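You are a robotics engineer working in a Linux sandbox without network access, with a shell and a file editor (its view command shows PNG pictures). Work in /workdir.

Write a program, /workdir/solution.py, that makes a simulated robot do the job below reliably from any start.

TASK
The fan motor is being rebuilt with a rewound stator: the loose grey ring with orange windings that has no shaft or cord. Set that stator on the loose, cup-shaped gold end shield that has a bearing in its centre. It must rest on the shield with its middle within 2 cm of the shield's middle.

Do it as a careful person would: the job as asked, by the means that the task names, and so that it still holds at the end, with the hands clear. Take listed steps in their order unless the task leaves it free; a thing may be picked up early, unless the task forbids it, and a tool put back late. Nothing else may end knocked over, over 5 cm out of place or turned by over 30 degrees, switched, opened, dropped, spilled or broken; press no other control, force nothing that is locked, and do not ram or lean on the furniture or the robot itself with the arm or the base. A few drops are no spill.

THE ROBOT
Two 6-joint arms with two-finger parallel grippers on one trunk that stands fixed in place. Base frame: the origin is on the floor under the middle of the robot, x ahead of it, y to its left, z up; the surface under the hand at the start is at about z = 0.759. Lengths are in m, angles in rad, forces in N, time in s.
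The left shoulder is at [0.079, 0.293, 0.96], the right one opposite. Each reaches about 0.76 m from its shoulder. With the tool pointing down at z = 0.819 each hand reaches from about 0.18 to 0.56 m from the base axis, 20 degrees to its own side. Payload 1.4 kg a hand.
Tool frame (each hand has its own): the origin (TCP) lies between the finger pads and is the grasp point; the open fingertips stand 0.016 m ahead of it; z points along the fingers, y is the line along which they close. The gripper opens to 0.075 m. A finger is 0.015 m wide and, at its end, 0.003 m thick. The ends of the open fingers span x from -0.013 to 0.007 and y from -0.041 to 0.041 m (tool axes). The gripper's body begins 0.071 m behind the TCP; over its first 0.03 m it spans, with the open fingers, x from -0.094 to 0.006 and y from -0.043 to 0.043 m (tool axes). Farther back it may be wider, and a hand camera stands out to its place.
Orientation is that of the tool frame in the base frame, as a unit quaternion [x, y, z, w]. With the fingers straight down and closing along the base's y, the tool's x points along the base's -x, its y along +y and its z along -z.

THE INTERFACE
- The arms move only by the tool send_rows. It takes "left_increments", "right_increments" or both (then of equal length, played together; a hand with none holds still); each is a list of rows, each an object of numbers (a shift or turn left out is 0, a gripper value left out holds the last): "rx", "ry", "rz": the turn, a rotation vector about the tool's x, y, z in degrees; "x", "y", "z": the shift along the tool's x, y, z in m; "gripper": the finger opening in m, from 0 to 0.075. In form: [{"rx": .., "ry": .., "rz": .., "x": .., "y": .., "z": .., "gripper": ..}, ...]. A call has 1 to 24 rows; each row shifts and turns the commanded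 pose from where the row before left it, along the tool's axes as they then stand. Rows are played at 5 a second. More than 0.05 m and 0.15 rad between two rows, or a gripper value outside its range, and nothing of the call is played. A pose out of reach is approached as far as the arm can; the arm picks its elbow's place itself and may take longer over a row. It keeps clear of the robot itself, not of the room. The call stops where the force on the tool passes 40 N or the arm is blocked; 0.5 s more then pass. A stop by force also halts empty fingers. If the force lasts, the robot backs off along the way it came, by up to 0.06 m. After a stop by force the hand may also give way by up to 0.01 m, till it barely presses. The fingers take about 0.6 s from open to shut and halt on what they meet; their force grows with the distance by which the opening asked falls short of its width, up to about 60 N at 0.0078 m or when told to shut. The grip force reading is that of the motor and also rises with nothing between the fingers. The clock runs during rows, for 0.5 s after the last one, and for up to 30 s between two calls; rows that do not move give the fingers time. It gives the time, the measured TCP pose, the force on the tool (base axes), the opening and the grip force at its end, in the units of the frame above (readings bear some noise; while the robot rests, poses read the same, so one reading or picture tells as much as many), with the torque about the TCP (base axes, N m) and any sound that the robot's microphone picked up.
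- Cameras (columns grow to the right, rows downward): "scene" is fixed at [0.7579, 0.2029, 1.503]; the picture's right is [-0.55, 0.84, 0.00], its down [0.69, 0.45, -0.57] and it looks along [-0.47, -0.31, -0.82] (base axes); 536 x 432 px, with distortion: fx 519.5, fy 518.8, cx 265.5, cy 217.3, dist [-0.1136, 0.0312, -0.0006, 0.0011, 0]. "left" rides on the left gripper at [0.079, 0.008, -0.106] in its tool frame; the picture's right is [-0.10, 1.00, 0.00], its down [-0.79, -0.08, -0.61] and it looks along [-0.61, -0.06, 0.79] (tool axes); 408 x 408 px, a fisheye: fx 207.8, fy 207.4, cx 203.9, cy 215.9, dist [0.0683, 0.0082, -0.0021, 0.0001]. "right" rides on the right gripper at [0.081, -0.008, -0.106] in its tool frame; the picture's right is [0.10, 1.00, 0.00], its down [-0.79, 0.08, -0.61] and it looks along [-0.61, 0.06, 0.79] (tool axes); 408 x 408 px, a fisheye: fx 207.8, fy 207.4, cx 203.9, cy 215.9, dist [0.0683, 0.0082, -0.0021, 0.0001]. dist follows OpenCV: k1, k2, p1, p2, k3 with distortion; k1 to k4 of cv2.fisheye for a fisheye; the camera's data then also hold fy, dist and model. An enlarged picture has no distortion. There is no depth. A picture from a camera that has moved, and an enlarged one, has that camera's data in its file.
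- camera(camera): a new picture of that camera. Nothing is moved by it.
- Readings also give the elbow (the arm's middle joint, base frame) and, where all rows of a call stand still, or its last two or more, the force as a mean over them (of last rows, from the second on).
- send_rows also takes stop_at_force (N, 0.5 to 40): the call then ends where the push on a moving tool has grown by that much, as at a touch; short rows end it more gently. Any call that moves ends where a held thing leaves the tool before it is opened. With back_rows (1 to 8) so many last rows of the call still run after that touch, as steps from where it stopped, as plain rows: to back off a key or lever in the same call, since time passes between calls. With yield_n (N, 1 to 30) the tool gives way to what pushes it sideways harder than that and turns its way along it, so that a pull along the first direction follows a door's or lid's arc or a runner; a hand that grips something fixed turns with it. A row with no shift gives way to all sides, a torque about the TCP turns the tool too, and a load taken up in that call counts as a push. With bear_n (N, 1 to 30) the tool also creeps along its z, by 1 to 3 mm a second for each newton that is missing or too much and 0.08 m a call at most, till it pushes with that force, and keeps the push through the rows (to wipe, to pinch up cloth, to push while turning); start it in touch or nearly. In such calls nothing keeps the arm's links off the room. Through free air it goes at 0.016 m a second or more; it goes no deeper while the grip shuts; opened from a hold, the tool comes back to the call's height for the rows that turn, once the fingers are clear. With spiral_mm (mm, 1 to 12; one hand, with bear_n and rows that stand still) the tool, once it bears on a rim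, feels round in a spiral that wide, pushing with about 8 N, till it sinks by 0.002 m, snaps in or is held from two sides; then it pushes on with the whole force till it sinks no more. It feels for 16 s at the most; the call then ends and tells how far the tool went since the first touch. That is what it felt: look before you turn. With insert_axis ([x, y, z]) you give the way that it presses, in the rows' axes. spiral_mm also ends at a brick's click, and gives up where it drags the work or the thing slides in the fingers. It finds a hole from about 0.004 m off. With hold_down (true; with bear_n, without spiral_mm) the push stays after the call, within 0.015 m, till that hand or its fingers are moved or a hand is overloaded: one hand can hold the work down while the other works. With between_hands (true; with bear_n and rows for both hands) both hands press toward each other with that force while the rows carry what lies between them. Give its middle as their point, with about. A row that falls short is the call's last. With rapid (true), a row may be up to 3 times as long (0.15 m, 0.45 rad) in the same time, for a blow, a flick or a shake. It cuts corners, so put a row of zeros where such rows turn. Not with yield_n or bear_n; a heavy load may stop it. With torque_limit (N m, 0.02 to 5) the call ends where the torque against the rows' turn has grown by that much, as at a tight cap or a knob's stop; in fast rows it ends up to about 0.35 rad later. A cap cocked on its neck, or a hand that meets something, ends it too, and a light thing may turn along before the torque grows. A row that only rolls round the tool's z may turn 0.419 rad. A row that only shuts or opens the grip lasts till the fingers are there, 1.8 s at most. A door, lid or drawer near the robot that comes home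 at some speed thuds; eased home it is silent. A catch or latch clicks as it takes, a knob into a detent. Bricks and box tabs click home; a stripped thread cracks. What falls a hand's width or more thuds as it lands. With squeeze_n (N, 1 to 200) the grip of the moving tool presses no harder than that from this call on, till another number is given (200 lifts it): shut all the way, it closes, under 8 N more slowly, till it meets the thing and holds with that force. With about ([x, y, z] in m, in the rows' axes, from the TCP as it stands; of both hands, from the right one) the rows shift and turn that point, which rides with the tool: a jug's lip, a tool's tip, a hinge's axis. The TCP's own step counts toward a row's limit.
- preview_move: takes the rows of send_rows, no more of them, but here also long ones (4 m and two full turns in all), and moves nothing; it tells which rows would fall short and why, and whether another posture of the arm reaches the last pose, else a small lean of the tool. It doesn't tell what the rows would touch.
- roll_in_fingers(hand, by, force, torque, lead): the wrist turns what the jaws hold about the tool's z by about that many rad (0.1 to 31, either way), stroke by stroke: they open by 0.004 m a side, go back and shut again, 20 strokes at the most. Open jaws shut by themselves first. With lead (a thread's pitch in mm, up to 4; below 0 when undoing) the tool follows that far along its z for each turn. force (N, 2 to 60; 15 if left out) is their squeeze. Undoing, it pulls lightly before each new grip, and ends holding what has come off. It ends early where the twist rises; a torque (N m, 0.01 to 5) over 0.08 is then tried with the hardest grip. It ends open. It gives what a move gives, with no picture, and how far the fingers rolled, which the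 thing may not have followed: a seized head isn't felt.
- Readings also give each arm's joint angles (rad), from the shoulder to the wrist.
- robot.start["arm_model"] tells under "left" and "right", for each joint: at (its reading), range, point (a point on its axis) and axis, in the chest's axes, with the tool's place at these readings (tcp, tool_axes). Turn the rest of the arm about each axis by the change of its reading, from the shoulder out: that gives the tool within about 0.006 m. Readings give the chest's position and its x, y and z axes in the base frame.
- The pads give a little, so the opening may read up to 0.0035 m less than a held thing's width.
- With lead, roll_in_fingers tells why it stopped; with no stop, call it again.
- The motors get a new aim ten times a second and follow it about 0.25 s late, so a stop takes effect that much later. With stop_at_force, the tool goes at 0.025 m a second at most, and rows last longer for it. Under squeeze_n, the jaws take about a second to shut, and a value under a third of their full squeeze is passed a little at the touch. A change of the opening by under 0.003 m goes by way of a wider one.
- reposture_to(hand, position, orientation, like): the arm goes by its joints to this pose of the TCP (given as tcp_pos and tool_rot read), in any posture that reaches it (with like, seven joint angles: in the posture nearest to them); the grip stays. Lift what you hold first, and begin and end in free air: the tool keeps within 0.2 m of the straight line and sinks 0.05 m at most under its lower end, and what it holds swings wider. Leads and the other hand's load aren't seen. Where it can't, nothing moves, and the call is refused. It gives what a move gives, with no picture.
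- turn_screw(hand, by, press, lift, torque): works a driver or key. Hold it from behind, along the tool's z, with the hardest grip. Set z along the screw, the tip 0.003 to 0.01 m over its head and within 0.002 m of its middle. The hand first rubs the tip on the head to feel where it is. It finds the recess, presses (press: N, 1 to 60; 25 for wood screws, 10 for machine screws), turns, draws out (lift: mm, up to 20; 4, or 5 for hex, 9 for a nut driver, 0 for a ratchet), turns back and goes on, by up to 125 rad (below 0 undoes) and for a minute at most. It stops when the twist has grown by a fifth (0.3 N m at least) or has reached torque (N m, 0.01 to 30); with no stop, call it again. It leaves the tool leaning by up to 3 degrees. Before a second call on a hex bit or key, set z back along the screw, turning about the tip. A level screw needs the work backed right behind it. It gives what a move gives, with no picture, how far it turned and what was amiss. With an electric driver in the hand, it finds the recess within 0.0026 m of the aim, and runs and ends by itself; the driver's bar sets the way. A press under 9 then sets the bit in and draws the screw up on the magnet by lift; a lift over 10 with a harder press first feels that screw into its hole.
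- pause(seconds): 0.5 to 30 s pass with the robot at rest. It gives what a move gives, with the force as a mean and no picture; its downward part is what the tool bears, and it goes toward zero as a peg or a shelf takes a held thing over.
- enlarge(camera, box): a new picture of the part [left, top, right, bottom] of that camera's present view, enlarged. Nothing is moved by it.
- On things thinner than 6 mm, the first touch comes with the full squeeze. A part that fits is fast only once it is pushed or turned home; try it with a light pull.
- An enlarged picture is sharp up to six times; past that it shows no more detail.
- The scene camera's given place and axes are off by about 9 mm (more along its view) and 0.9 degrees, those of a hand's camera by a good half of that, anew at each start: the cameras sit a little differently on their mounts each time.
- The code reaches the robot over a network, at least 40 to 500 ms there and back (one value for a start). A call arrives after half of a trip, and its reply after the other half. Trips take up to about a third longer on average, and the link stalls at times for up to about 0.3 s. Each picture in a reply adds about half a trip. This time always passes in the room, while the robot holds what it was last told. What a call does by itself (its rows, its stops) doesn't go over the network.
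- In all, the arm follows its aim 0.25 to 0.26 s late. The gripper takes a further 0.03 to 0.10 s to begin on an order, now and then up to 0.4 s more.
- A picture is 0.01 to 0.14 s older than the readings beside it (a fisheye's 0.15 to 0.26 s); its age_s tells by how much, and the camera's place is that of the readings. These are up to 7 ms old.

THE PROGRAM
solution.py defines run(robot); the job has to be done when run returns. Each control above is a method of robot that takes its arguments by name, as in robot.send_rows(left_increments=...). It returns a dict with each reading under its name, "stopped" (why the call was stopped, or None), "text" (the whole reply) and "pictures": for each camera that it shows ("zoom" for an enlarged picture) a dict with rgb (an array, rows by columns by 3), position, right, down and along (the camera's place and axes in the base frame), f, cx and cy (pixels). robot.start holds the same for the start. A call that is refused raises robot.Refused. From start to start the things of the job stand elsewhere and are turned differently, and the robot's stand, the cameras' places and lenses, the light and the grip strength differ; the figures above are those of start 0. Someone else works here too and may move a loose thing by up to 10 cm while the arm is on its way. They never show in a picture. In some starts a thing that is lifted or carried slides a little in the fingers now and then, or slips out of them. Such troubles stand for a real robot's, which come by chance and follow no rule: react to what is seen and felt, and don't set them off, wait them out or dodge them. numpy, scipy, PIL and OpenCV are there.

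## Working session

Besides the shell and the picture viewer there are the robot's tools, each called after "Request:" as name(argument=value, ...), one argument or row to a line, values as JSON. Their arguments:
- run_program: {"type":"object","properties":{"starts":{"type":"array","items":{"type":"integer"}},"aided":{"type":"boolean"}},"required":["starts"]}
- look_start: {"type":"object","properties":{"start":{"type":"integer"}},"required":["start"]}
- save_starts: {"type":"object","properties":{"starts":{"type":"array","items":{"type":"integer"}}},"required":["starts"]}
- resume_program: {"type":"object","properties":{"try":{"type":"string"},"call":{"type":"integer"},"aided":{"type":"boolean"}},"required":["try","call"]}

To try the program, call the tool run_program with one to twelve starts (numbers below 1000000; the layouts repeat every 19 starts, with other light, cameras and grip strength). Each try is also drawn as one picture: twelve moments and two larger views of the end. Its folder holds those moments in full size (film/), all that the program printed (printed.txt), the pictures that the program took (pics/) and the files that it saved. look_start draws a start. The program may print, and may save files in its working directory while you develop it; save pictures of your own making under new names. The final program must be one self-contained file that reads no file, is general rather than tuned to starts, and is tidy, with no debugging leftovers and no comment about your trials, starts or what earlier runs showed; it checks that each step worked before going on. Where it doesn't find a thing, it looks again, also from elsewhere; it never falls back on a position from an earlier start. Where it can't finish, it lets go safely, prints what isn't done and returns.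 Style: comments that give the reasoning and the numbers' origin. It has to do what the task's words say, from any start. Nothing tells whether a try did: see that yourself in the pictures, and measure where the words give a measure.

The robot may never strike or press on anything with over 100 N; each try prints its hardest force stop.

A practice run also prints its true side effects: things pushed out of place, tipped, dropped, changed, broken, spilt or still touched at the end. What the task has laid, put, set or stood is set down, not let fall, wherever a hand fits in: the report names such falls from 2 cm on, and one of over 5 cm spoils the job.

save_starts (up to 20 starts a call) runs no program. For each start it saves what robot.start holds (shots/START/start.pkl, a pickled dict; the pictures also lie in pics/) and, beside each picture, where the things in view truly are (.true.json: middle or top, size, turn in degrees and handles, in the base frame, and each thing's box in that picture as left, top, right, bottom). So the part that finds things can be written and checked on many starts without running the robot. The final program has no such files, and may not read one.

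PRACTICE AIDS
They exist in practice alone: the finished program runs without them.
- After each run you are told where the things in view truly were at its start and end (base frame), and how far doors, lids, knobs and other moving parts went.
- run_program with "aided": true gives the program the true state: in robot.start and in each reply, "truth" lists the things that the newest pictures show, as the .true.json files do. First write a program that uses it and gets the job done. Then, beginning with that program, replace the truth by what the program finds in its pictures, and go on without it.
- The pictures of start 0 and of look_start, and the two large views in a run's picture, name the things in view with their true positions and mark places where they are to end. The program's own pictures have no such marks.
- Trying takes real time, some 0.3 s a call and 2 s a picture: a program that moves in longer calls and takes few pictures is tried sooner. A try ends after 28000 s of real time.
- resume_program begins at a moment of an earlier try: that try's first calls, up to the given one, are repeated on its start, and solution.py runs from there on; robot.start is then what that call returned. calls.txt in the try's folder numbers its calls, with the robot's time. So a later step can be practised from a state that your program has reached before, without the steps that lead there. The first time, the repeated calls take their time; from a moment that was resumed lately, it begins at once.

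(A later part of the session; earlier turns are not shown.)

View /workdir/dev/a.png

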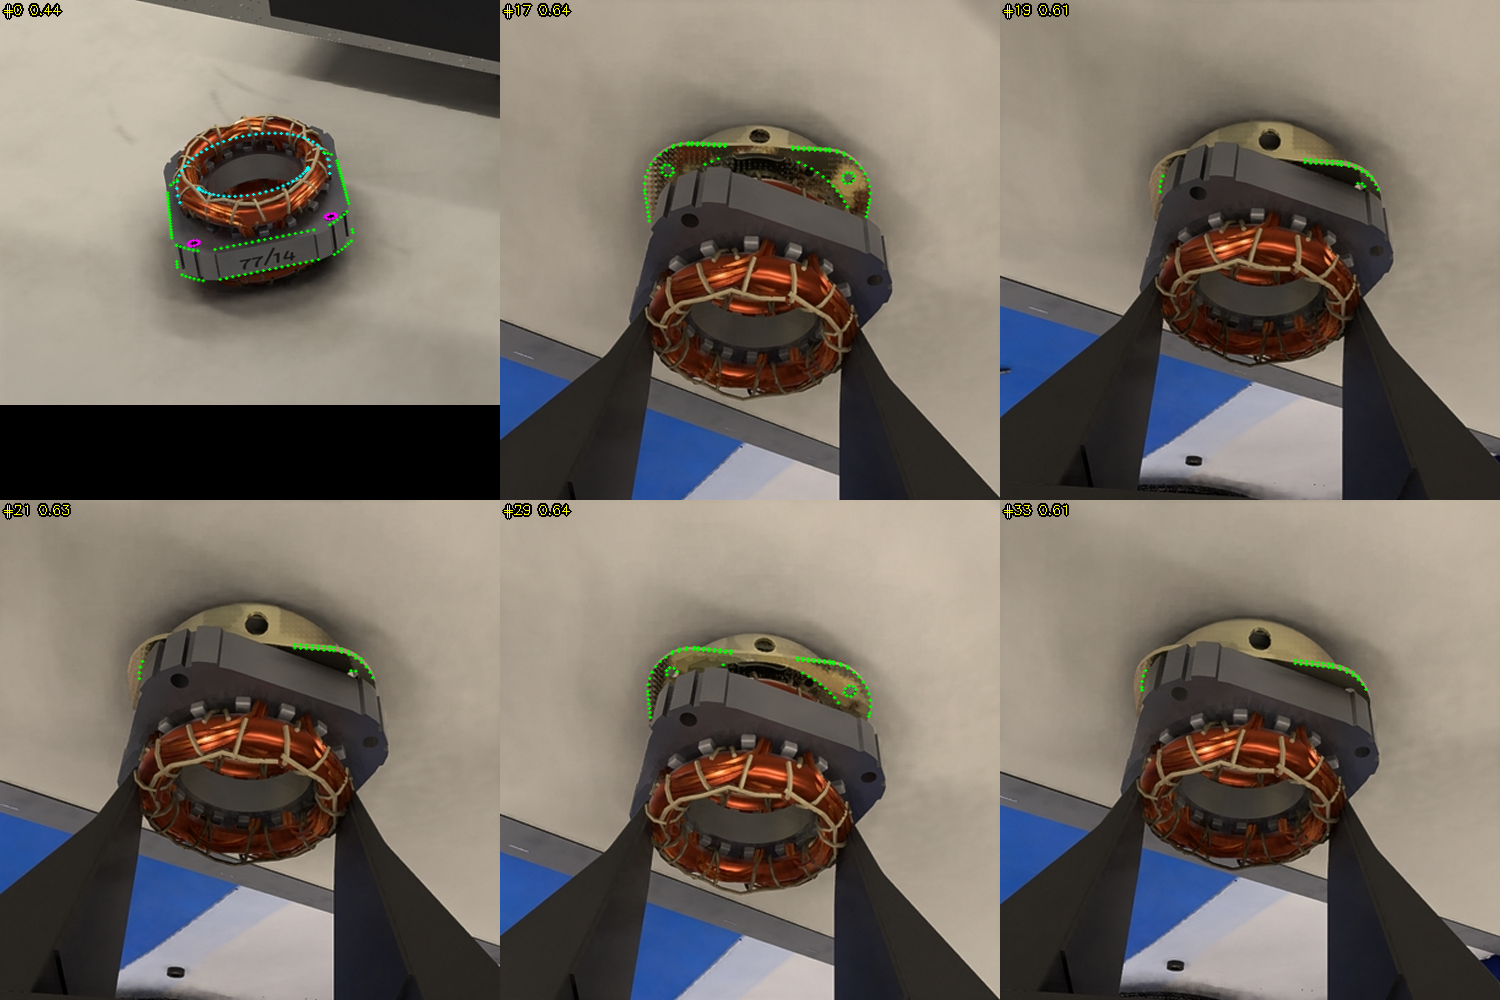

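```bash
cd /workdir; cat mk.sh; wc -l src/*; cat src/a_vision.py
```

```text
#!/bin/sh
# mk.sh dev : with logging;  mk.sh : the final program
cd /workdir
if [ "$1" = dev ]; then cat src/a_vision.py src/b_robot.py src/c_job.py src/z_dev.py $2 > solution.py; else cat src/a_vision.py src/b_robot.py src/c_job.py > solution.py; fi
python3 -c "import ast;ast.parse(open('solution.py').read())"
  474 src/a_vision.py
  201 src/b_robot.py
  364 src/c_job.py
   48 src/z_dev.py
 1087 total
"""Set the rewound stator on the loose end shield of the fan motor.

Both parts are spotted by colour and then measured by fitting edge models to enlarged pictures.
The arm is soft and its readings are some degrees off, so every fine move is steered by what the
hand's own camera sees: fingers, stator and shield in one picture, relative to each other.
The stator is pinched by its upper winding, carried low, and its lower winding is let into the
shield's cup until the iron stack lies on the flange.

Lengths are in m and angles in rad, in the base frame unless said otherwise. The parts' sizes were
measured in enlarged pictures.
"""
from functools import partial

import cv2
import numpy as np
from scipy.spatial.transform import Rotation

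MM = 0.001
DEG = np.pi / 180
UP = np.array([0.0, 0.0, 1.0])
BENCH_Z = 0.759  # From the robot's description; only the first, coarse search leans on it.


class Setback(Exception):
    """A step did not work out; the job lets go safely and takes it up afresh."""


# ---------------------------------------------------------------- Geometry

def turn(vector):
    return Rotation.from_rotvec(vector).as_matrix()


def rotvec(matrix):
    return Rotation.from_matrix(matrix).as_rotvec()


def unit(v):
    return v / (np.linalg.norm(v, axis=-1, keepdims=True) + 1e-12)


def heading(yaw):
    return np.array([np.cos(yaw), np.sin(yaw), 0.0])


def level_distance(a, b):
    return np.linalg.norm((a - b)[..., :2], axis=-1)


def angle_between(a, b):
    return np.arctan2(np.linalg.norm(np.cross(a, b)), a @ b)


def swing(a, b):
    """The shortest rotation that takes direction a to direction b."""
    return turn(unit(np.cross(a, b)) * angle_between(a, b))


class Pose:
    """A rigid placement; called with points, it maps them out of its own frame."""

    def __init__(self, rot, pos):
        self.rot, self.pos = np.array(rot, float), np.array(pos, float)
        self.axis = self.rot[:, 2]

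    def __call__(self, points):
        return points @ self.rot.T + self.pos

    def __mul__(self, other):
        return Pose(self.rot @ other.rot, self(other.pos))

    def __sub__(self, other):
        """The shift and the rotation vector that lead from the other pose to this one."""
        return np.r_[self.pos - other.pos, rotvec(self.rot @ other.rot.T)]

    def local(self, points):
        return (points - self.pos) @ self.rot

    def inverse(self):
        return Pose(self.rot.T, -self.pos @ self.rot)

    def nudged(self, delta):
        return Pose(turn(delta[3:]) @ self.rot, self.pos + delta[:3])

    def raised(self, height):
        return Pose(self.rot, self.pos + height * UP)


# ---------------------------------------------------------------- Edge models

# What the picture does on crossing an edge to the right of its tangent.
ANY, LIGHTER, DARKER, LESS_RED = range(4)


def circle(radius, z, count, centre=(0.0, 0.0)):
    angle = (np.arange(count) + 0.5) * 2 * np.pi / count
    out = np.stack([np.cos(angle), np.sin(angle), 0 * angle], -1)
    return out * radius + [*centre, z], np.cross(UP, out)


def straight(x, ys, z):
    return np.stack([0 * ys + x, ys, 0 * ys + z], -1), np.tile([0.0, 1.0, 0.0], (len(ys), 1))


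def four_times(points, tangents):
    turns = [turn(UP * k * np.pi / 2) for k in range(4)]
    return np.vstack([points @ t.T for t in turns]), np.vstack([tangents @ t.T for t in turns])


def bundle(curves):
    """Join (points, tangents, kind, weight) curves into four arrays with one row a point."""
    points, tangents, kinds, weights = zip(*[
        (p, t, np.full(len(p), kind), np.full(len(p), weight)) for p, t, kind, weight in curves])
    return np.vstack(points), np.vstack(tangents), np.hstack(kinds), np.hstack(weights)


def screened(solid, points, eye, slack):
    """Which points have the solid, grown by slack, between them and the eye."""
    steps = np.geomspace(1, 140, 40)[:, None, None] * MM
    return solid.contains(points + steps * unit(eye - points), slack).any(0)


class Stator:
    """A square iron stack with rounded corners and a ring of winding on either face.

    The origin is its middle and z its axis; it looks the same either way up.
    """
    name = "stator"
    REST = 23 * MM  # Height of the origin over what it stands on.
    FLAT, CORNER, STACK, BORE = 36.5 * MM, 44 * MM, 7 * MM, 21.2 * MM
    HOLE_AT, HOLE = 28 * MM, 2.25 * MM
    COIL_R, COIL_Z, COIL_WIDE, COIL_HIGH = 27.4 * MM, 16.3 * MM, 4.5 * MM, 6.7 * MM
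    FOOT = -REST * UP  # The middle of the lower winding's underside.

    def contains(self, p, slack):
        r, z = np.hypot(p[..., 0], p[..., 1]), abs(p[..., 2])
        stack = ((abs(p[..., :2]).max(-1) < self.FLAT + slack) & (r < self.CORNER + slack)
                 & (r > self.BORE - slack) & (z < self.STACK + slack))
        coil = np.hypot((r - self.COIL_R) / (self.COIL_WIDE + slack),
                        np.maximum(z - self.COIL_Z, 0) / (self.COIL_HIGH + slack)) < 1
        return stack | coil

    def coil_outline(self, eye):
        """The two lines along which the sight grazes the upper winding's oval section."""
        middle, along = circle(self.COIL_R, self.COIL_Z, 64)
        out, ray = np.cross(along, UP), eye - middle
        phase = np.arctan2(ray[:, 2] / self.COIL_HIGH, (ray * out).sum(1) / self.COIL_WIDE)
        for side in (1, -1):
            angle = (phase - side * np.pi / 2)[:, None]
            yield (middle + out * self.COIL_WIDE * np.cos(angle) + UP * self.COIL_HIGH * np.sin(angle),
                   side * along)

    def edges(self, eye):
        # The winding is lumpy, so it counts for less than the iron's crisp edges.
        curves = [(*line, LESS_RED, 0.3) for line in self.coil_outline(eye)]
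        arc, along = circle(self.CORNER, 0.0, 120)
        corner = abs(arc).max(1) < self.FLAT - 0.5 * MM
        for z in (self.STACK, -self.STACK):
            curves.append((*four_times(*straight(self.FLAT, np.linspace(-20, 20, 17) * MM, z)), ANY, 1.0))
            curves.append((arc[corner] + z * UP, along[corner], ANY, 0.6))
        curves.append((*four_times(*circle(self.HOLE, self.STACK, 10, [self.HOLE_AT] * 2)), LIGHTER, 1.0))
        curves.append((*circle(self.BORE, -self.STACK, 48), ANY, 0.6))
        model = bundle(curves)
        seen = ~screened(self, model[0], eye, -0.4 * MM)
        return [column[seen] for column in model]


class Shield:
    """A cup with a square flange and a bearing in its floor; the origin is the middle of its mouth."""
    name = "end shield"
    REST = 24 * MM
    FLAT, ROUND, RIM, SHEET = 35.9 * MM, 16.1 * MM, 34.3 * MM, 1.5 * MM
    NOTCH = 10 * MM  # Half the width of the cut-outs in the sides, which the model leaves out.
    HOLE_AT, HOLE = 27.8 * MM, 1.8 * MM
    BEARING_Z = -15.7 * MM
    BEARING = ((3.9 * MM, 12, LIGHTER), (5.8 * MM, 24, DARKER), (9 * MM, 32, LIGHTER))  # Bore, race, seal.

    def edges(self, eye):
        curves = [(*circle(r, self.BEARING_Z, count), kind, 1.0) for r, count, kind in self.BEARING]
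        rim, along = circle(self.RIM, 0.0, 96)
        whole = abs(rim[:, :2]).min(1) > self.NOTCH
        curves.append((rim[whole], along[whole], ANY, 0.7))
        inset = self.FLAT - self.ROUND
        half = np.linspace(self.NOTCH, inset, 7)
        side, arc = straight(self.FLAT, np.r_[half, -half], 0.0), circle(self.ROUND, 0.0, 44, [inset] * 2)
        outline, along = four_times(*(np.vstack([s, a[:11]]) for s, a in zip(side, arc)))
        curves.append((outline, along, ANY, 1.0))
        facing = (np.cross(along, UP) * unit(eye - outline)).sum(1) > 0.3
        curves.append((outline[facing] - self.SHEET * UP, along[facing], ANY, 0.7))
        curves.append((*four_times(*circle(self.HOLE, 0.0, 8, [self.HOLE_AT] * 2)), ANY, 0.7))
        model = bundle(curves)
        # The bearing shows only through the cup's mouth.
        points = model[0]
        at_mouth = points - (eye - points) * (points[:, 2] / (eye[2] - points[:, 2] + 1e-9))[:, None]
        seen = (points[:, 2] > self.BEARING_Z) | (np.hypot(*at_mouth.T[:2]) < self.RIM)
        return [column[seen] for column in model]


class Fingers:
    """The two tapering fingers, in the tool frame."""
    TIP = np.array([6, 0, 16]) * MM  # The corner of the pads that is nearest the camera.
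    OUTLINE = np.array([[-22, 0, -13], [-10.6, 0, 0], [0, 0, 0], [0, 2.9, 0], [0, 7.75, -26.4]]) * MM

    def __init__(self, opening):
        self.tip = self.TIP + [0, opening / 2, 0]

    def contains(self, p, slack):
        # The slopes are those of the outline's first and last stretch.
        x, y, back = p[..., 0] - self.tip[0], abs(p[..., 1]) - self.tip[1], self.tip[2] - p[..., 2]
        return ((back > -slack) & (x < slack) & (x > -10.6 * MM - 0.88 * back - slack)
                & (y > -slack) & (y < 2.9 * MM + 0.18 * back + slack))

    def edges(self, eye):
        curves = []
        for side in (1, -1):
            corners = (self.OUTLINE + self.tip) * [1, side, 1]
            for a, b, count in zip(corners, corners[1:], (8, 8, 5, 12)):
                share = np.linspace(0.15, 0.85, count)[:, None]
                curves.append((a + share * (b - a), np.tile(unit(b - a), (count, 1)), ANY, 1.0))
        return bundle(curves)


STATOR, SHIELD = Stator(), Shield()


# ---------------------------------------------------------------- Pictures

class View:
    """A picture, the camera's pose, and the solids known to stand in front of things."""

    def __init__(self, picture, camera, screens=()):
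        self.picture, self.camera, self.eye = picture, camera, camera.pos
        self.screens = list(screens)
        self.size = np.array(picture["rgb"].shape[1::-1])
        red, green, blue = cv2.split(picture["rgb"].astype(np.float32))
        # Brightness, redness, yellowness. Contrasts are divided by the first; the 12 grey levels
        # added to it keep the grain of dark places from counting as edges.
        self.channels = cv2.merge([(red + green + blue) / 3 + 12, red - green, green - blue])
        self.blurred = {}

    def project(self, points):
        x, y, z = np.moveaxis(self.camera.local(points), -1, 0)
        lens = self.picture
        model, k = lens.get("model"), lens.get("dist")
        if model == "fisheye":
            r = np.hypot(x, y) + 1e-12
            angle = np.minimum(np.arctan2(r, z), np.pi / 2)
            scale = angle * np.polyval([*k[::-1], 1], angle ** 2) / r
            a, b = x * scale, y * scale
        else:
            a, b = x / np.maximum(z, MM), y / np.maximum(z, MM)
            if model == "radial":
                r2 = np.minimum(a * a + b * b, 1.0)  # The polynomial folds back far outside the picture.
                scale = 1 + k[0] * r2 + k[1] * r2 ** 2 + k[4] * r2 ** 3
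                a, b = (a * scale + 2 * k[2] * a * b + k[3] * (r2 + 2 * a * a),
                        b * scale + 2 * k[3] * a * b + k[2] * (r2 + 2 * b * b))
        return np.stack([lens["cx"] + lens["f"] * a, lens["cy"] + lens.get("fy", lens["f"]) * b], -1)

    def covers(self, uv):
        return ((uv >= 4) & (uv <= self.size - 5)).all(-1)

    def sample(self, uv, blur=0.7):
        if blur not in self.blurred:
            self.blurred[blur] = cv2.GaussianBlur(self.channels, (0, 0), blur)
        where = np.clip(uv.reshape(len(uv), -1, 2), -1e4, 1e4).astype(np.float32)
        values = cv2.remap(self.blurred[blur], where, None, cv2.INTER_LINEAR, borderMode=cv2.BORDER_REPLICATE)
        return values.reshape(uv.shape[:-1] + (3,))

    def sight_axes(self, point):
        """Two directions across the line of sight to a point, and the one along it."""
        ray = unit(point - self.eye)
        side = unit(np.cross(ray, self.camera.rot[:, 1]))
        return np.array([side, np.cross(ray, side), ray])

    def scale(self, point):
        """Pixels per metre across the line of sight at a point."""
        steps = self.project(point + MM * self.sight_axes(point)[:2]) - self.project(point)
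        return np.sqrt(abs(np.linalg.det(steps))) / MM

    def plan(self, centre, half, step):
        """The picture laid out on a level square: its points, their values, and which are in view."""
        count = round(half / step)
        grid = np.arange(-count, count + 1) * step
        points = centre + np.stack(np.broadcast_arrays(grid[:, None], grid[None, :], 0.0), -1)
        uv = self.project(points)
        return points, self.sample(uv), self.covers(uv)

    def edges(self, part, pose):
        """The part's visible edge points with their pixel places, tangents, normals, kinds, weights."""
        points, tangents, kinds, weights = part.edges(pose.local(self.eye))
        placed = pose(points)
        uv = self.project(placed)
        seen = self.covers(uv)
        for solid, place in self.screens:
            seen &= ~screened(solid, place.local(placed), place.local(self.eye), MM)
        along = unit(self.project(pose(points + 0.1 * MM * tangents)) - uv)
        normal = np.stack([-along[:, 1], along[:, 0]], -1)
        return [column[seen] for column in (points, uv, along, normal, kinds, weights)]


# ---------------------------------------------------------------- Fitting a model to a picture

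FEWEST_POINTS = 30  # Five for each of a pose's six unknowns.
SPREADS = np.array([2, 2, 1.5, 1.2, 0.9, 0.7, 0.5, 0.5]) * MM  # How far edges are sought, round by round.
# A fit's score is the mean merit of its edge points, from 0 to 1. A model laid on the wrong place
# picks up some 0.3 to 0.4 from the texture; a right one has 0.5 to 0.7.
TRUSTED = 0.45


def edge_strength(jump, kinds):
    choices = [np.linalg.norm(jump, axis=-1), jump[..., 0], -jump[..., 0], -jump[..., 1]]
    return np.maximum(np.choose(kinds[:, None], choices), 0)


def nearest_edges(view, edges, scale, spread):
    """For each model point, how many pixels along its normal the best edge lies, and its merit."""
    _, uv, along, normal, kinds, _ = edges
    step = max(0.5, 0.15 * MM * scale)
    count = int(np.ceil(2.5 * spread / step)) + 3
    offsets = np.arange(-count, count + 1) * step
    line = uv[:, None] + offsets[None, :, None] * normal[:, None]
    values = sum(view.sample(line + k * 0.5 * MM * scale * along[:, None]) for k in (-1, 0, 1)) / 3
    strength = edge_strength(values[:, 4:] - values[:, :-4], kinds) / values[..., 0].mean(1, keepdims=True)
    before, here, after, offsets = strength[:, :-2], strength[:, 1:-1], strength[:, 2:], offsets[3:-3]
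    # Merit levels off above 12 % contrast, so that glints do not outweigh plain edges.
    merit = ((here >= before) & (here > after)) * here / (here + 0.12) * np.exp(-0.5 * (offsets / spread) ** 2)
    best = np.arange(len(merit)), merit.argmax(1)
    bend = np.minimum(before[best] - 2 * here[best] + after[best], -1e-6)
    fraction = np.clip(0.5 * (before[best] - after[best]) / bend, -0.5, 0.5)
    return offsets[best[1]] + fraction * step, merit[best]


def fit(view, part, start, slack=0.06):
    """Draw the model onto the picture's edges by robust least squares; gives score and pose.

    A weak spring (20 mm, slack rad) holds it to the start in what the picture does not tell.
    """
    pose, spring = start, np.diag(np.repeat([20 * MM, slack], 3) ** -2.0)
    for spread in (*SPREADS, None):
        edges = view.edges(part, pose)
        points, uv, _, normal, _, weights = edges
        if len(points) < FEWEST_POINTS:
            return 0.0, pose
        scale = view.scale(pose.pos)
        pixels = max((spread or 0.4 * MM) * scale, 0.7)
        miss, merit = nearest_edges(view, edges, scale, pixels)
        if spread is None:
            return float(np.average(merit, weights=weights)), pose
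        jacobian = np.stack([((view.project(pose.nudged(1e-5 * d)(points)) - uv) * normal).sum(1) / 1e-5
                             for d in np.eye(6)], 1)
        delta = np.zeros(6)
        for _ in range(4):
            w = weights * merit / (pixels ** 2 + 4 * (miss - jacobian @ delta) ** 2)
            delta = np.linalg.solve(jacobian.T @ (w[:, None] * jacobian) + spring,
                                    jacobian.T @ (w * miss) - spring @ (pose - start))
        pose = pose.nudged(delta)


def scan(view, part, pose, across, depth):
    """Shift the model, unturned, over a grid across and along the sight; gives the best merit and pose."""
    step = 1.5 * MM  # Within the first of SPREADS, so that a fit can take over.
    edges = view.edges(part, pose)
    if len(edges[0]) < FEWEST_POINTS:
        return 0.0, pose
    points, _, _, normal, kinds, weights = (column[::1 + len(column) // 150] for column in edges)
    sideways = np.arange(-round(across / step), round(across / step) + 1) * step
    grid = np.stack(np.meshgrid(sideways, sideways, np.linspace(-depth, depth, 7)), -1).reshape(-1, 3)
    shifts = grid @ view.sight_axes(pose.pos)
    uv = view.project(pose(points)[:, None] + shifts)
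    reach = max(1.0, round(0.6 * step * view.scale(pose.pos), 1))
    ahead, behind = (view.sample(uv + k * reach * normal[:, None], 0.5 * reach) for k in (1, -1))
    strength = 2 * edge_strength(ahead - behind, kinds) / (ahead + behind)[..., 0]
    merit = np.average(strength / (strength + 0.2), axis=0, weights=weights)
    return merit.max(), Pose(pose.rot, pose.pos + shifts[merit.argmax()])


def best_of(results):
    return max(results, key=lambda result: result[0])


# ---------------------------------------------------------------- Finding a part

def peaks(score, points, count, apart):
    score, found = score.copy(), []
    while len(found) < count and score.max() > 0:
        best = np.unravel_index(score.argmax(), score.shape)
        found.append((float(score[best]), points[best]))
        score[level_distance(points, points[best]) < apart] = 0
    return found


def ring_contrast(image, step, inner, outer):
    """By how much a ring (radii in mm) exceeds another one round it, at each pixel.

    Of eight sectors the second to fourth weakest count: an edge or a stripe then scores nothing,
    while a finger may cover one sector.
    """
    count = int(max(*inner, *outer) * MM / step) + 1
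    a, b = np.mgrid[-count:count + 1, -count:count + 1] * step / MM
    radius, sector = np.hypot(a, b), np.round(np.arctan2(a, b) / (np.pi / 4)) % 8
    contrasts = []
    for k in range(8):
        plus, minus = ((radius >= low) & (radius < high) & (sector == k) for low, high in (inner, outer))
        kernel = plus / plus.sum() - minus / minus.sum()
        contrasts.append(cv2.filter2D(image.astype(np.float32), -1, kernel.astype(np.float32)))
    return np.maximum(np.sort(contrasts, 0)[1:4].mean(0), 0)


def spot(view, part, near, radius, count):
    """Places within radius of a point that have the part's colour and size, the likeliest first."""
    step = 3 * MM if radius > 0.1 else 1.5 * MM
    lift = UP * (STATOR.COIL_Z if part is STATOR else SHIELD.BEARING_Z / 2)
    points, plan, in_view = view.plan(near + lift, radius + 60 * MM, step)
    red, yellow = plan[..., 1] / plan[..., 0], plan[..., 2] / plan[..., 0]
    if part is STATOR:
        score = ring_contrast(np.clip(red, -0.1, 0.6), step, (22, 32), (42, 52))
    else:
        # Yellower than the bench but not orange, and full of fine reflections, unlike paint.
        gold = np.clip(yellow, 0, 0.5) - 2 * np.maximum(red - 0.2, 0)
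        light = np.log(plan[..., 0])
        detail = np.minimum(abs(light - cv2.GaussianBlur(light, (0, 0), 4.5 * MM / step)), 0.1)
        score = np.sqrt(np.prod([ring_contrast(image, step, (10, 32), (48, 60)) for image in (gold, detail)], 0))
    return peaks(score * in_view * (level_distance(points, near) < radius), points - lift, count, 50 * MM)


def spot_bearing(view, near, radius):
    """Places for the shield that show a bearing's bright inner race between dark bore and seal."""
    step, lift = 0.4 * MM, UP * SHIELD.BEARING_Z
    points, plan, in_view = view.plan(near + lift, radius + 12 * MM, step)
    rings = np.hypot(*np.mgrid[-28:29, -28:29]) * step / MM
    kernel = 0
    for low, high, weight in ((0, 3.4, -0.3), (4.1, 5.6, 0.5), (6.2, 8.6, -0.7), (9.3, 11, 0.5)):
        band = (rings >= low) & (rings < high)
        kernel = kernel + weight * band / band.sum()
    score = cv2.filter2D(np.log(plan[..., 0]), -1, kernel.astype(np.float32))
    return peaks(score * in_view * (level_distance(points, near) < radius), points - lift, 2, 10 * MM)


def fit_any_yaw(view, part, seeds, across):
    """The best fit from these poses, each tried at all turns about its axis (the parts are square)."""
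    guesses = [scan(view, part, Pose(seed.rot @ turn(UP * yaw * DEG), seed.pos), across, 18 * MM)
               for seed in seeds for yaw in range(0, 90, 6)]
    guesses.sort(key=lambda guess: -guess[0])
    return [fit(view, part, pose) for _, pose in guesses[:5]]


def locate(view, part, guess, radius):
    """Score and pose of a part that lies within radius of a guess, turned any way about its axis."""
    def seeds(found):
        return [Pose(guess.rot, point) for _, point in found]

    fits = [(0.0, guess)]
    blob = seeds(spot(view, part, guess.pos, radius, 1)) or [guess]
    searches = [(blob, 7.5 * MM), ([guess], 12 * MM)]
    if part is SHIELD:
        searches.insert(0, (seeds(spot_bearing(view, guess.pos, radius)), 1.5 * MM))
    else:
        # After a slip it may lie askew, with one side in the cup or on its rim.
        askew = [Pose(turn(18 * DEG * heading(k * np.pi / 4)) @ guess.rot, blob[0].pos) for k in range(8)]
        searches.append((askew, 7.5 * MM))
    for poses, across in searches:
        fits += fit_any_yaw(view, part, poses, across)
        if best_of(fits)[0] > TRUSTED + 0.05:
            break
    return best_of(fits)


def track(view, part, expected):
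    """Score and pose of a part that should be within a few millimetres of where it is expected."""
    starts = expected, scan(view, part, expected, 6 * MM, 6 * MM)[1]
    best = best_of([fit(view, part, start, 0.03) for start in starts])
    if best[0] > TRUSTED + 0.05:
        return best
    return best_of([best, locate(view, part, expected, 30 * MM)])
```

```bash
cd /workdir; cat src/b_robot.py
```

```text
# ---------------------------------------------------------------- The robot

class Camera:
    """The scene camera, or the one that an arm carries."""

    def __init__(self, robot, name, arm=None):
        self.robot, self.name, self.arm = robot, name, arm
        self.lens = robot.start["pictures"][name]
        axes = np.array([self.lens[k] for k in ("right", "down", "along")], float).T
        self.mount = Pose(Rotation.from_matrix(axes).as_matrix(), self.lens["position"])
        if arm:
            self.mount = arm.tool.inverse() * self.mount

    def view(self, picture):
        if not self.arm:
            return View(picture, self.mount)
        return View(picture, self.arm.tool * self.mount, [(Fingers(self.arm.opening), self.arm.tool)])

    def whole(self):
        return self.view(self.robot.camera(camera=self.name)["pictures"][self.name])

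    def zoom(self, point, half):
        """An enlarged view that reaches half (m) to each side of a point; None if that is out of sight."""
        if self.arm:
            self.arm.settle()
        wide = self.view(self.lens)
        middle, reach = wide.project(point), half * wide.scale(point)
        if not wide.covers(middle):
            return None
        box = np.r_[np.maximum(middle - reach, 0), np.minimum(middle + reach, wide.size)]
        return self.view(self.robot.enlarge(camera=self.name, box=[int(v) for v in box])["pictures"]["zoom"])


def tool_axes(yaw, lean):
    """Fingers down, but leaning towards the heading yaw; they close across that heading."""
    return turn(UP * yaw) @ turn([0, np.pi - lean, 0])


class Arm:
    """One arm, aimed so that the tool, rather than the command, arrives at a goal."""
    # How far each joint trails its command by friction (rad), from sweeping it to and fro.
    FRICTION = np.array([3, 8, 6, 5, 4, 4]) * 1e-3
    # The stator's 4 N over each joint's stiffness (N m/rad): the sag per metre of lever.
    GIVE = 4.0 / np.array([80, 80, 80, 10, 10, 10])
    OPEN = 0.075

    def __init__(self, robot, hand):
        self.robot, self.hand, self.reading = robot, hand, robot.start
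        model = robot.start["arm_model"][hand]
        limits = np.array(model["range"])
        self.free = limits[:, 1] > limits[:, 0]  # The model lists a seventh joint that is fixed.
        self.limits = limits[self.free].T
        self.home, self.points, self.axes = (np.array(model[k])[self.free] for k in ("at", "point", "axis"))
        self.chest = Pose(np.array(robot.start["chest axes"]).T, robot.start["chest position"])
        self.home_tool = Pose(np.array(model["tool_axes"]).T, model["tcp"])
        self.base = self.chest(self.points[0])
        self.skew = np.eye(3)  # The tool's true axes in those that are read; see level().
        self.start = self.tool
        self.camera = Camera(robot, hand, self)
        self.folded = False
        self.reset_aim()

    def reset_aim(self):
        """Take the command to be where the arm is, as at the start or after a stop."""
        self.aim, self.way, self.rest, self.load = self.joints, np.zeros(6), np.zeros(6), 0.0

    @property
    def tool(self):
        rot = Rotation.from_quat(self.reading[self.hand + "_tool_rot"]).as_matrix()
        return Pose(rot @ self.skew, self.reading[self.hand + "_tcp_pos"])

    @property
    def joints(self):
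        return np.array(self.reading[self.hand + "_joint angles"])[self.free]

    @property
    def opening(self):
        return self.reading[self.hand + "_opening"]

    def forward(self, joints):
        """The tool's pose as the robot would read it at these joint angles, and its Jacobian."""
        pose, axes, points = self.chest, [], []
        for rot, axis, point in zip(turn(self.axes * (joints - self.home)[:, None]), self.axes, self.points):
            axes.append(pose.rot @ axis)
            points.append(pose(point))
            pose = pose * Pose(rot, point - rot @ point)
        tool = pose * self.home_tool
        return tool, np.hstack([np.cross(axes, tool.pos - np.array(points)), axes]).T

    def inverse(self, goal, joints):
        """Joint angles near the given ones that reach a goal, or None."""
        goal = Pose(goal.rot @ self.skew.T, goal.pos)
        weights = np.array([1, 1, 1, 0.2, 0.2, 0.2])  # A radian counts as the hand's length.
        for _ in range(30):
            tool, jacobian = self.forward(joints)
            miss, jacobian = weights * (goal - tool), weights[:, None] * jacobian
            if np.linalg.norm(miss) < 0.1 * MM:
                return joints
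            step = np.linalg.solve(jacobian.T @ jacobian + 1e-4 * np.eye(6), jacobian.T @ miss)
            joints = np.clip(joints + step / max(1, abs(step).max() / 0.4), *self.limits)
        return None

    def reaches(self, goal, bend):
        """Whether a goal can be had with the elbow bent by so much and no joint at its stop."""
        joints = self.inverse(goal, self.home)
        return joints is not None and joints[2] > bend and abs(joints - self.limits).min() > 0.1

    def send(self, rows):
        self.reading = self.robot.send_rows(**{self.hand + "_increments": rows})
        if self.reading["stopped"]:
            self.reset_aim()
            raise Setback(f"the {self.hand} arm was stopped: {self.reading['stopped']}")

    def shift_aim(self, aim, speed):
        """Lead the command along a straight line to the pose of these joint angles."""
        start = self.forward(self.aim)[0]
        delta = self.forward(aim)[0] - start
        # Five rows a second, each well within the limit of 0.15 rad; long moves begin and end softly.
        count = int(max(np.linalg.norm(delta[:3]) * 5 / speed, np.linalg.norm(delta[3:]) / 0.1)) + 1
        shares = np.r_[0.4, np.ones(count), 0.4] if count > 2 else np.ones(count)
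        poses = [start.nudged(delta * share) for share in np.cumsum(np.r_[0, shares]) / shares.sum()]
        steps = [before.inverse() * after for before, after in zip(poses, poses[1:])]
        rows = [dict(zip(("x", "y", "z", "rx", "ry", "rz"), np.r_[s.pos, rotvec(s.rot) / DEG].tolist()))
                for s in steps]
        for first in range(0, len(rows), 24):
            self.send(rows[first:first + 24])
        self.aim, self.folded = aim, False

    def sag(self, joints, load):
        return load * self.GIVE * self.forward(joints)[1][2]

    def move(self, goal, speed, within=None, load=None, touching=False):
        """Go to a goal in a straight line; with within (m), correct up to twice more.

        The command leads the goal by the sag under the load (1: the stator), by the friction of each
        joint in the way that it goes, and by whatever else it was last seen to trail. That rest is
        not learnt anew while touching, or each move would press harder than the one before.
        """
        load = self.load if load is None else load
        for _ in range(3 if within else 1):
            now, target = (self.inverse(pose, self.joints) for pose in (self.tool, goal))
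            if now is None or target is None:
                raise Setback(f"the {self.hand} arm does not reach where it should go")
            if not touching:
                self.rest = self.aim - now - self.sag(now, self.load) - self.way * self.FRICTION
            # Less than 1.5 mrad is within the rounding of the readings and no reason to reverse.
            self.way = np.where(abs(target - now) > 1.5e-3, np.sign(target - now), self.way)
            self.load = load
            self.shift_aim(target + self.sag(target, load) + self.way * self.FRICTION + self.rest, speed)
            miss = np.linalg.norm(goal.pos - self.tool.pos)
            if miss > 60 * MM:  # More than even a lost load accounts for: a row has fallen short.
                self.reset_aim()
                raise Setback(f"the {self.hand} arm did not get through")
            if not within or miss < within:
                return

    def relax(self):
        """Bring the command to where the arm is, so that it does not spring when it lets go."""
        self.shift_aim(self.joints, 0.03)
        self.way, self.rest, self.load = np.zeros(6), np.zeros(6), 0.0

    def grip(self, opening):
        self.send([{"gripper": opening}, {}])

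    def settle(self):
        """A fisheye's picture is up to 0.26 s old, so the arm has to have stood still that long."""
        self.reading = self.robot.pause(seconds=0.5)

    def fold(self):
        """Draw the hand up and back over the shoulder, out of the other arm's way."""
        if self.folded:
            return
        joints = np.r_[self.joints[0], -0.85, 2.15, 1.3, np.pi / 2, 0.0]
        tool, like = self.forward(joints)[0], np.zeros(len(self.free))
        like[self.free] = joints
        self.reading = self.robot.reposture_to(
            hand=self.hand, position=tool.pos.tolist(), like=like.tolist(),
            orientation=Rotation.from_matrix(tool.rot).as_quat().tolist())
        self.reset_aim()
        if self.reading["stopped"]:
            raise Setback(f"the {self.hand} arm was stopped: {self.reading['stopped']}")
        self.folded = True

    def calibrate(self):
        """Shift the camera's mount until it sees the fingers where they are; it is up to 2 cm off."""
        view = self.camera.zoom(self.tool(Fingers.TIP), 62 * MM)
        view.screens.clear()
        fingers = Fingers(self.opening)
        score, seen = fit(view, fingers, scan(view, fingers, self.tool, 13 * MM, 18 * MM)[1], 0.002)
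        if score < TRUSTED:
            raise Setback(f"the {self.hand} camera does not make out the fingers")
        mount = self.camera.mount
        self.camera.mount = Pose(mount.rot, mount.pos - self.tool.local(seen.pos))

    def level(self, seen):
        """Use a part that stands upright as a spirit level for the hand; gives the part's righted pose."""
        tool = self.tool
        self.skew = self.skew @ tool.rot.T @ swing(seen.axis, UP) @ tool.rot
        return self.tool * tool.inverse() * seen
```

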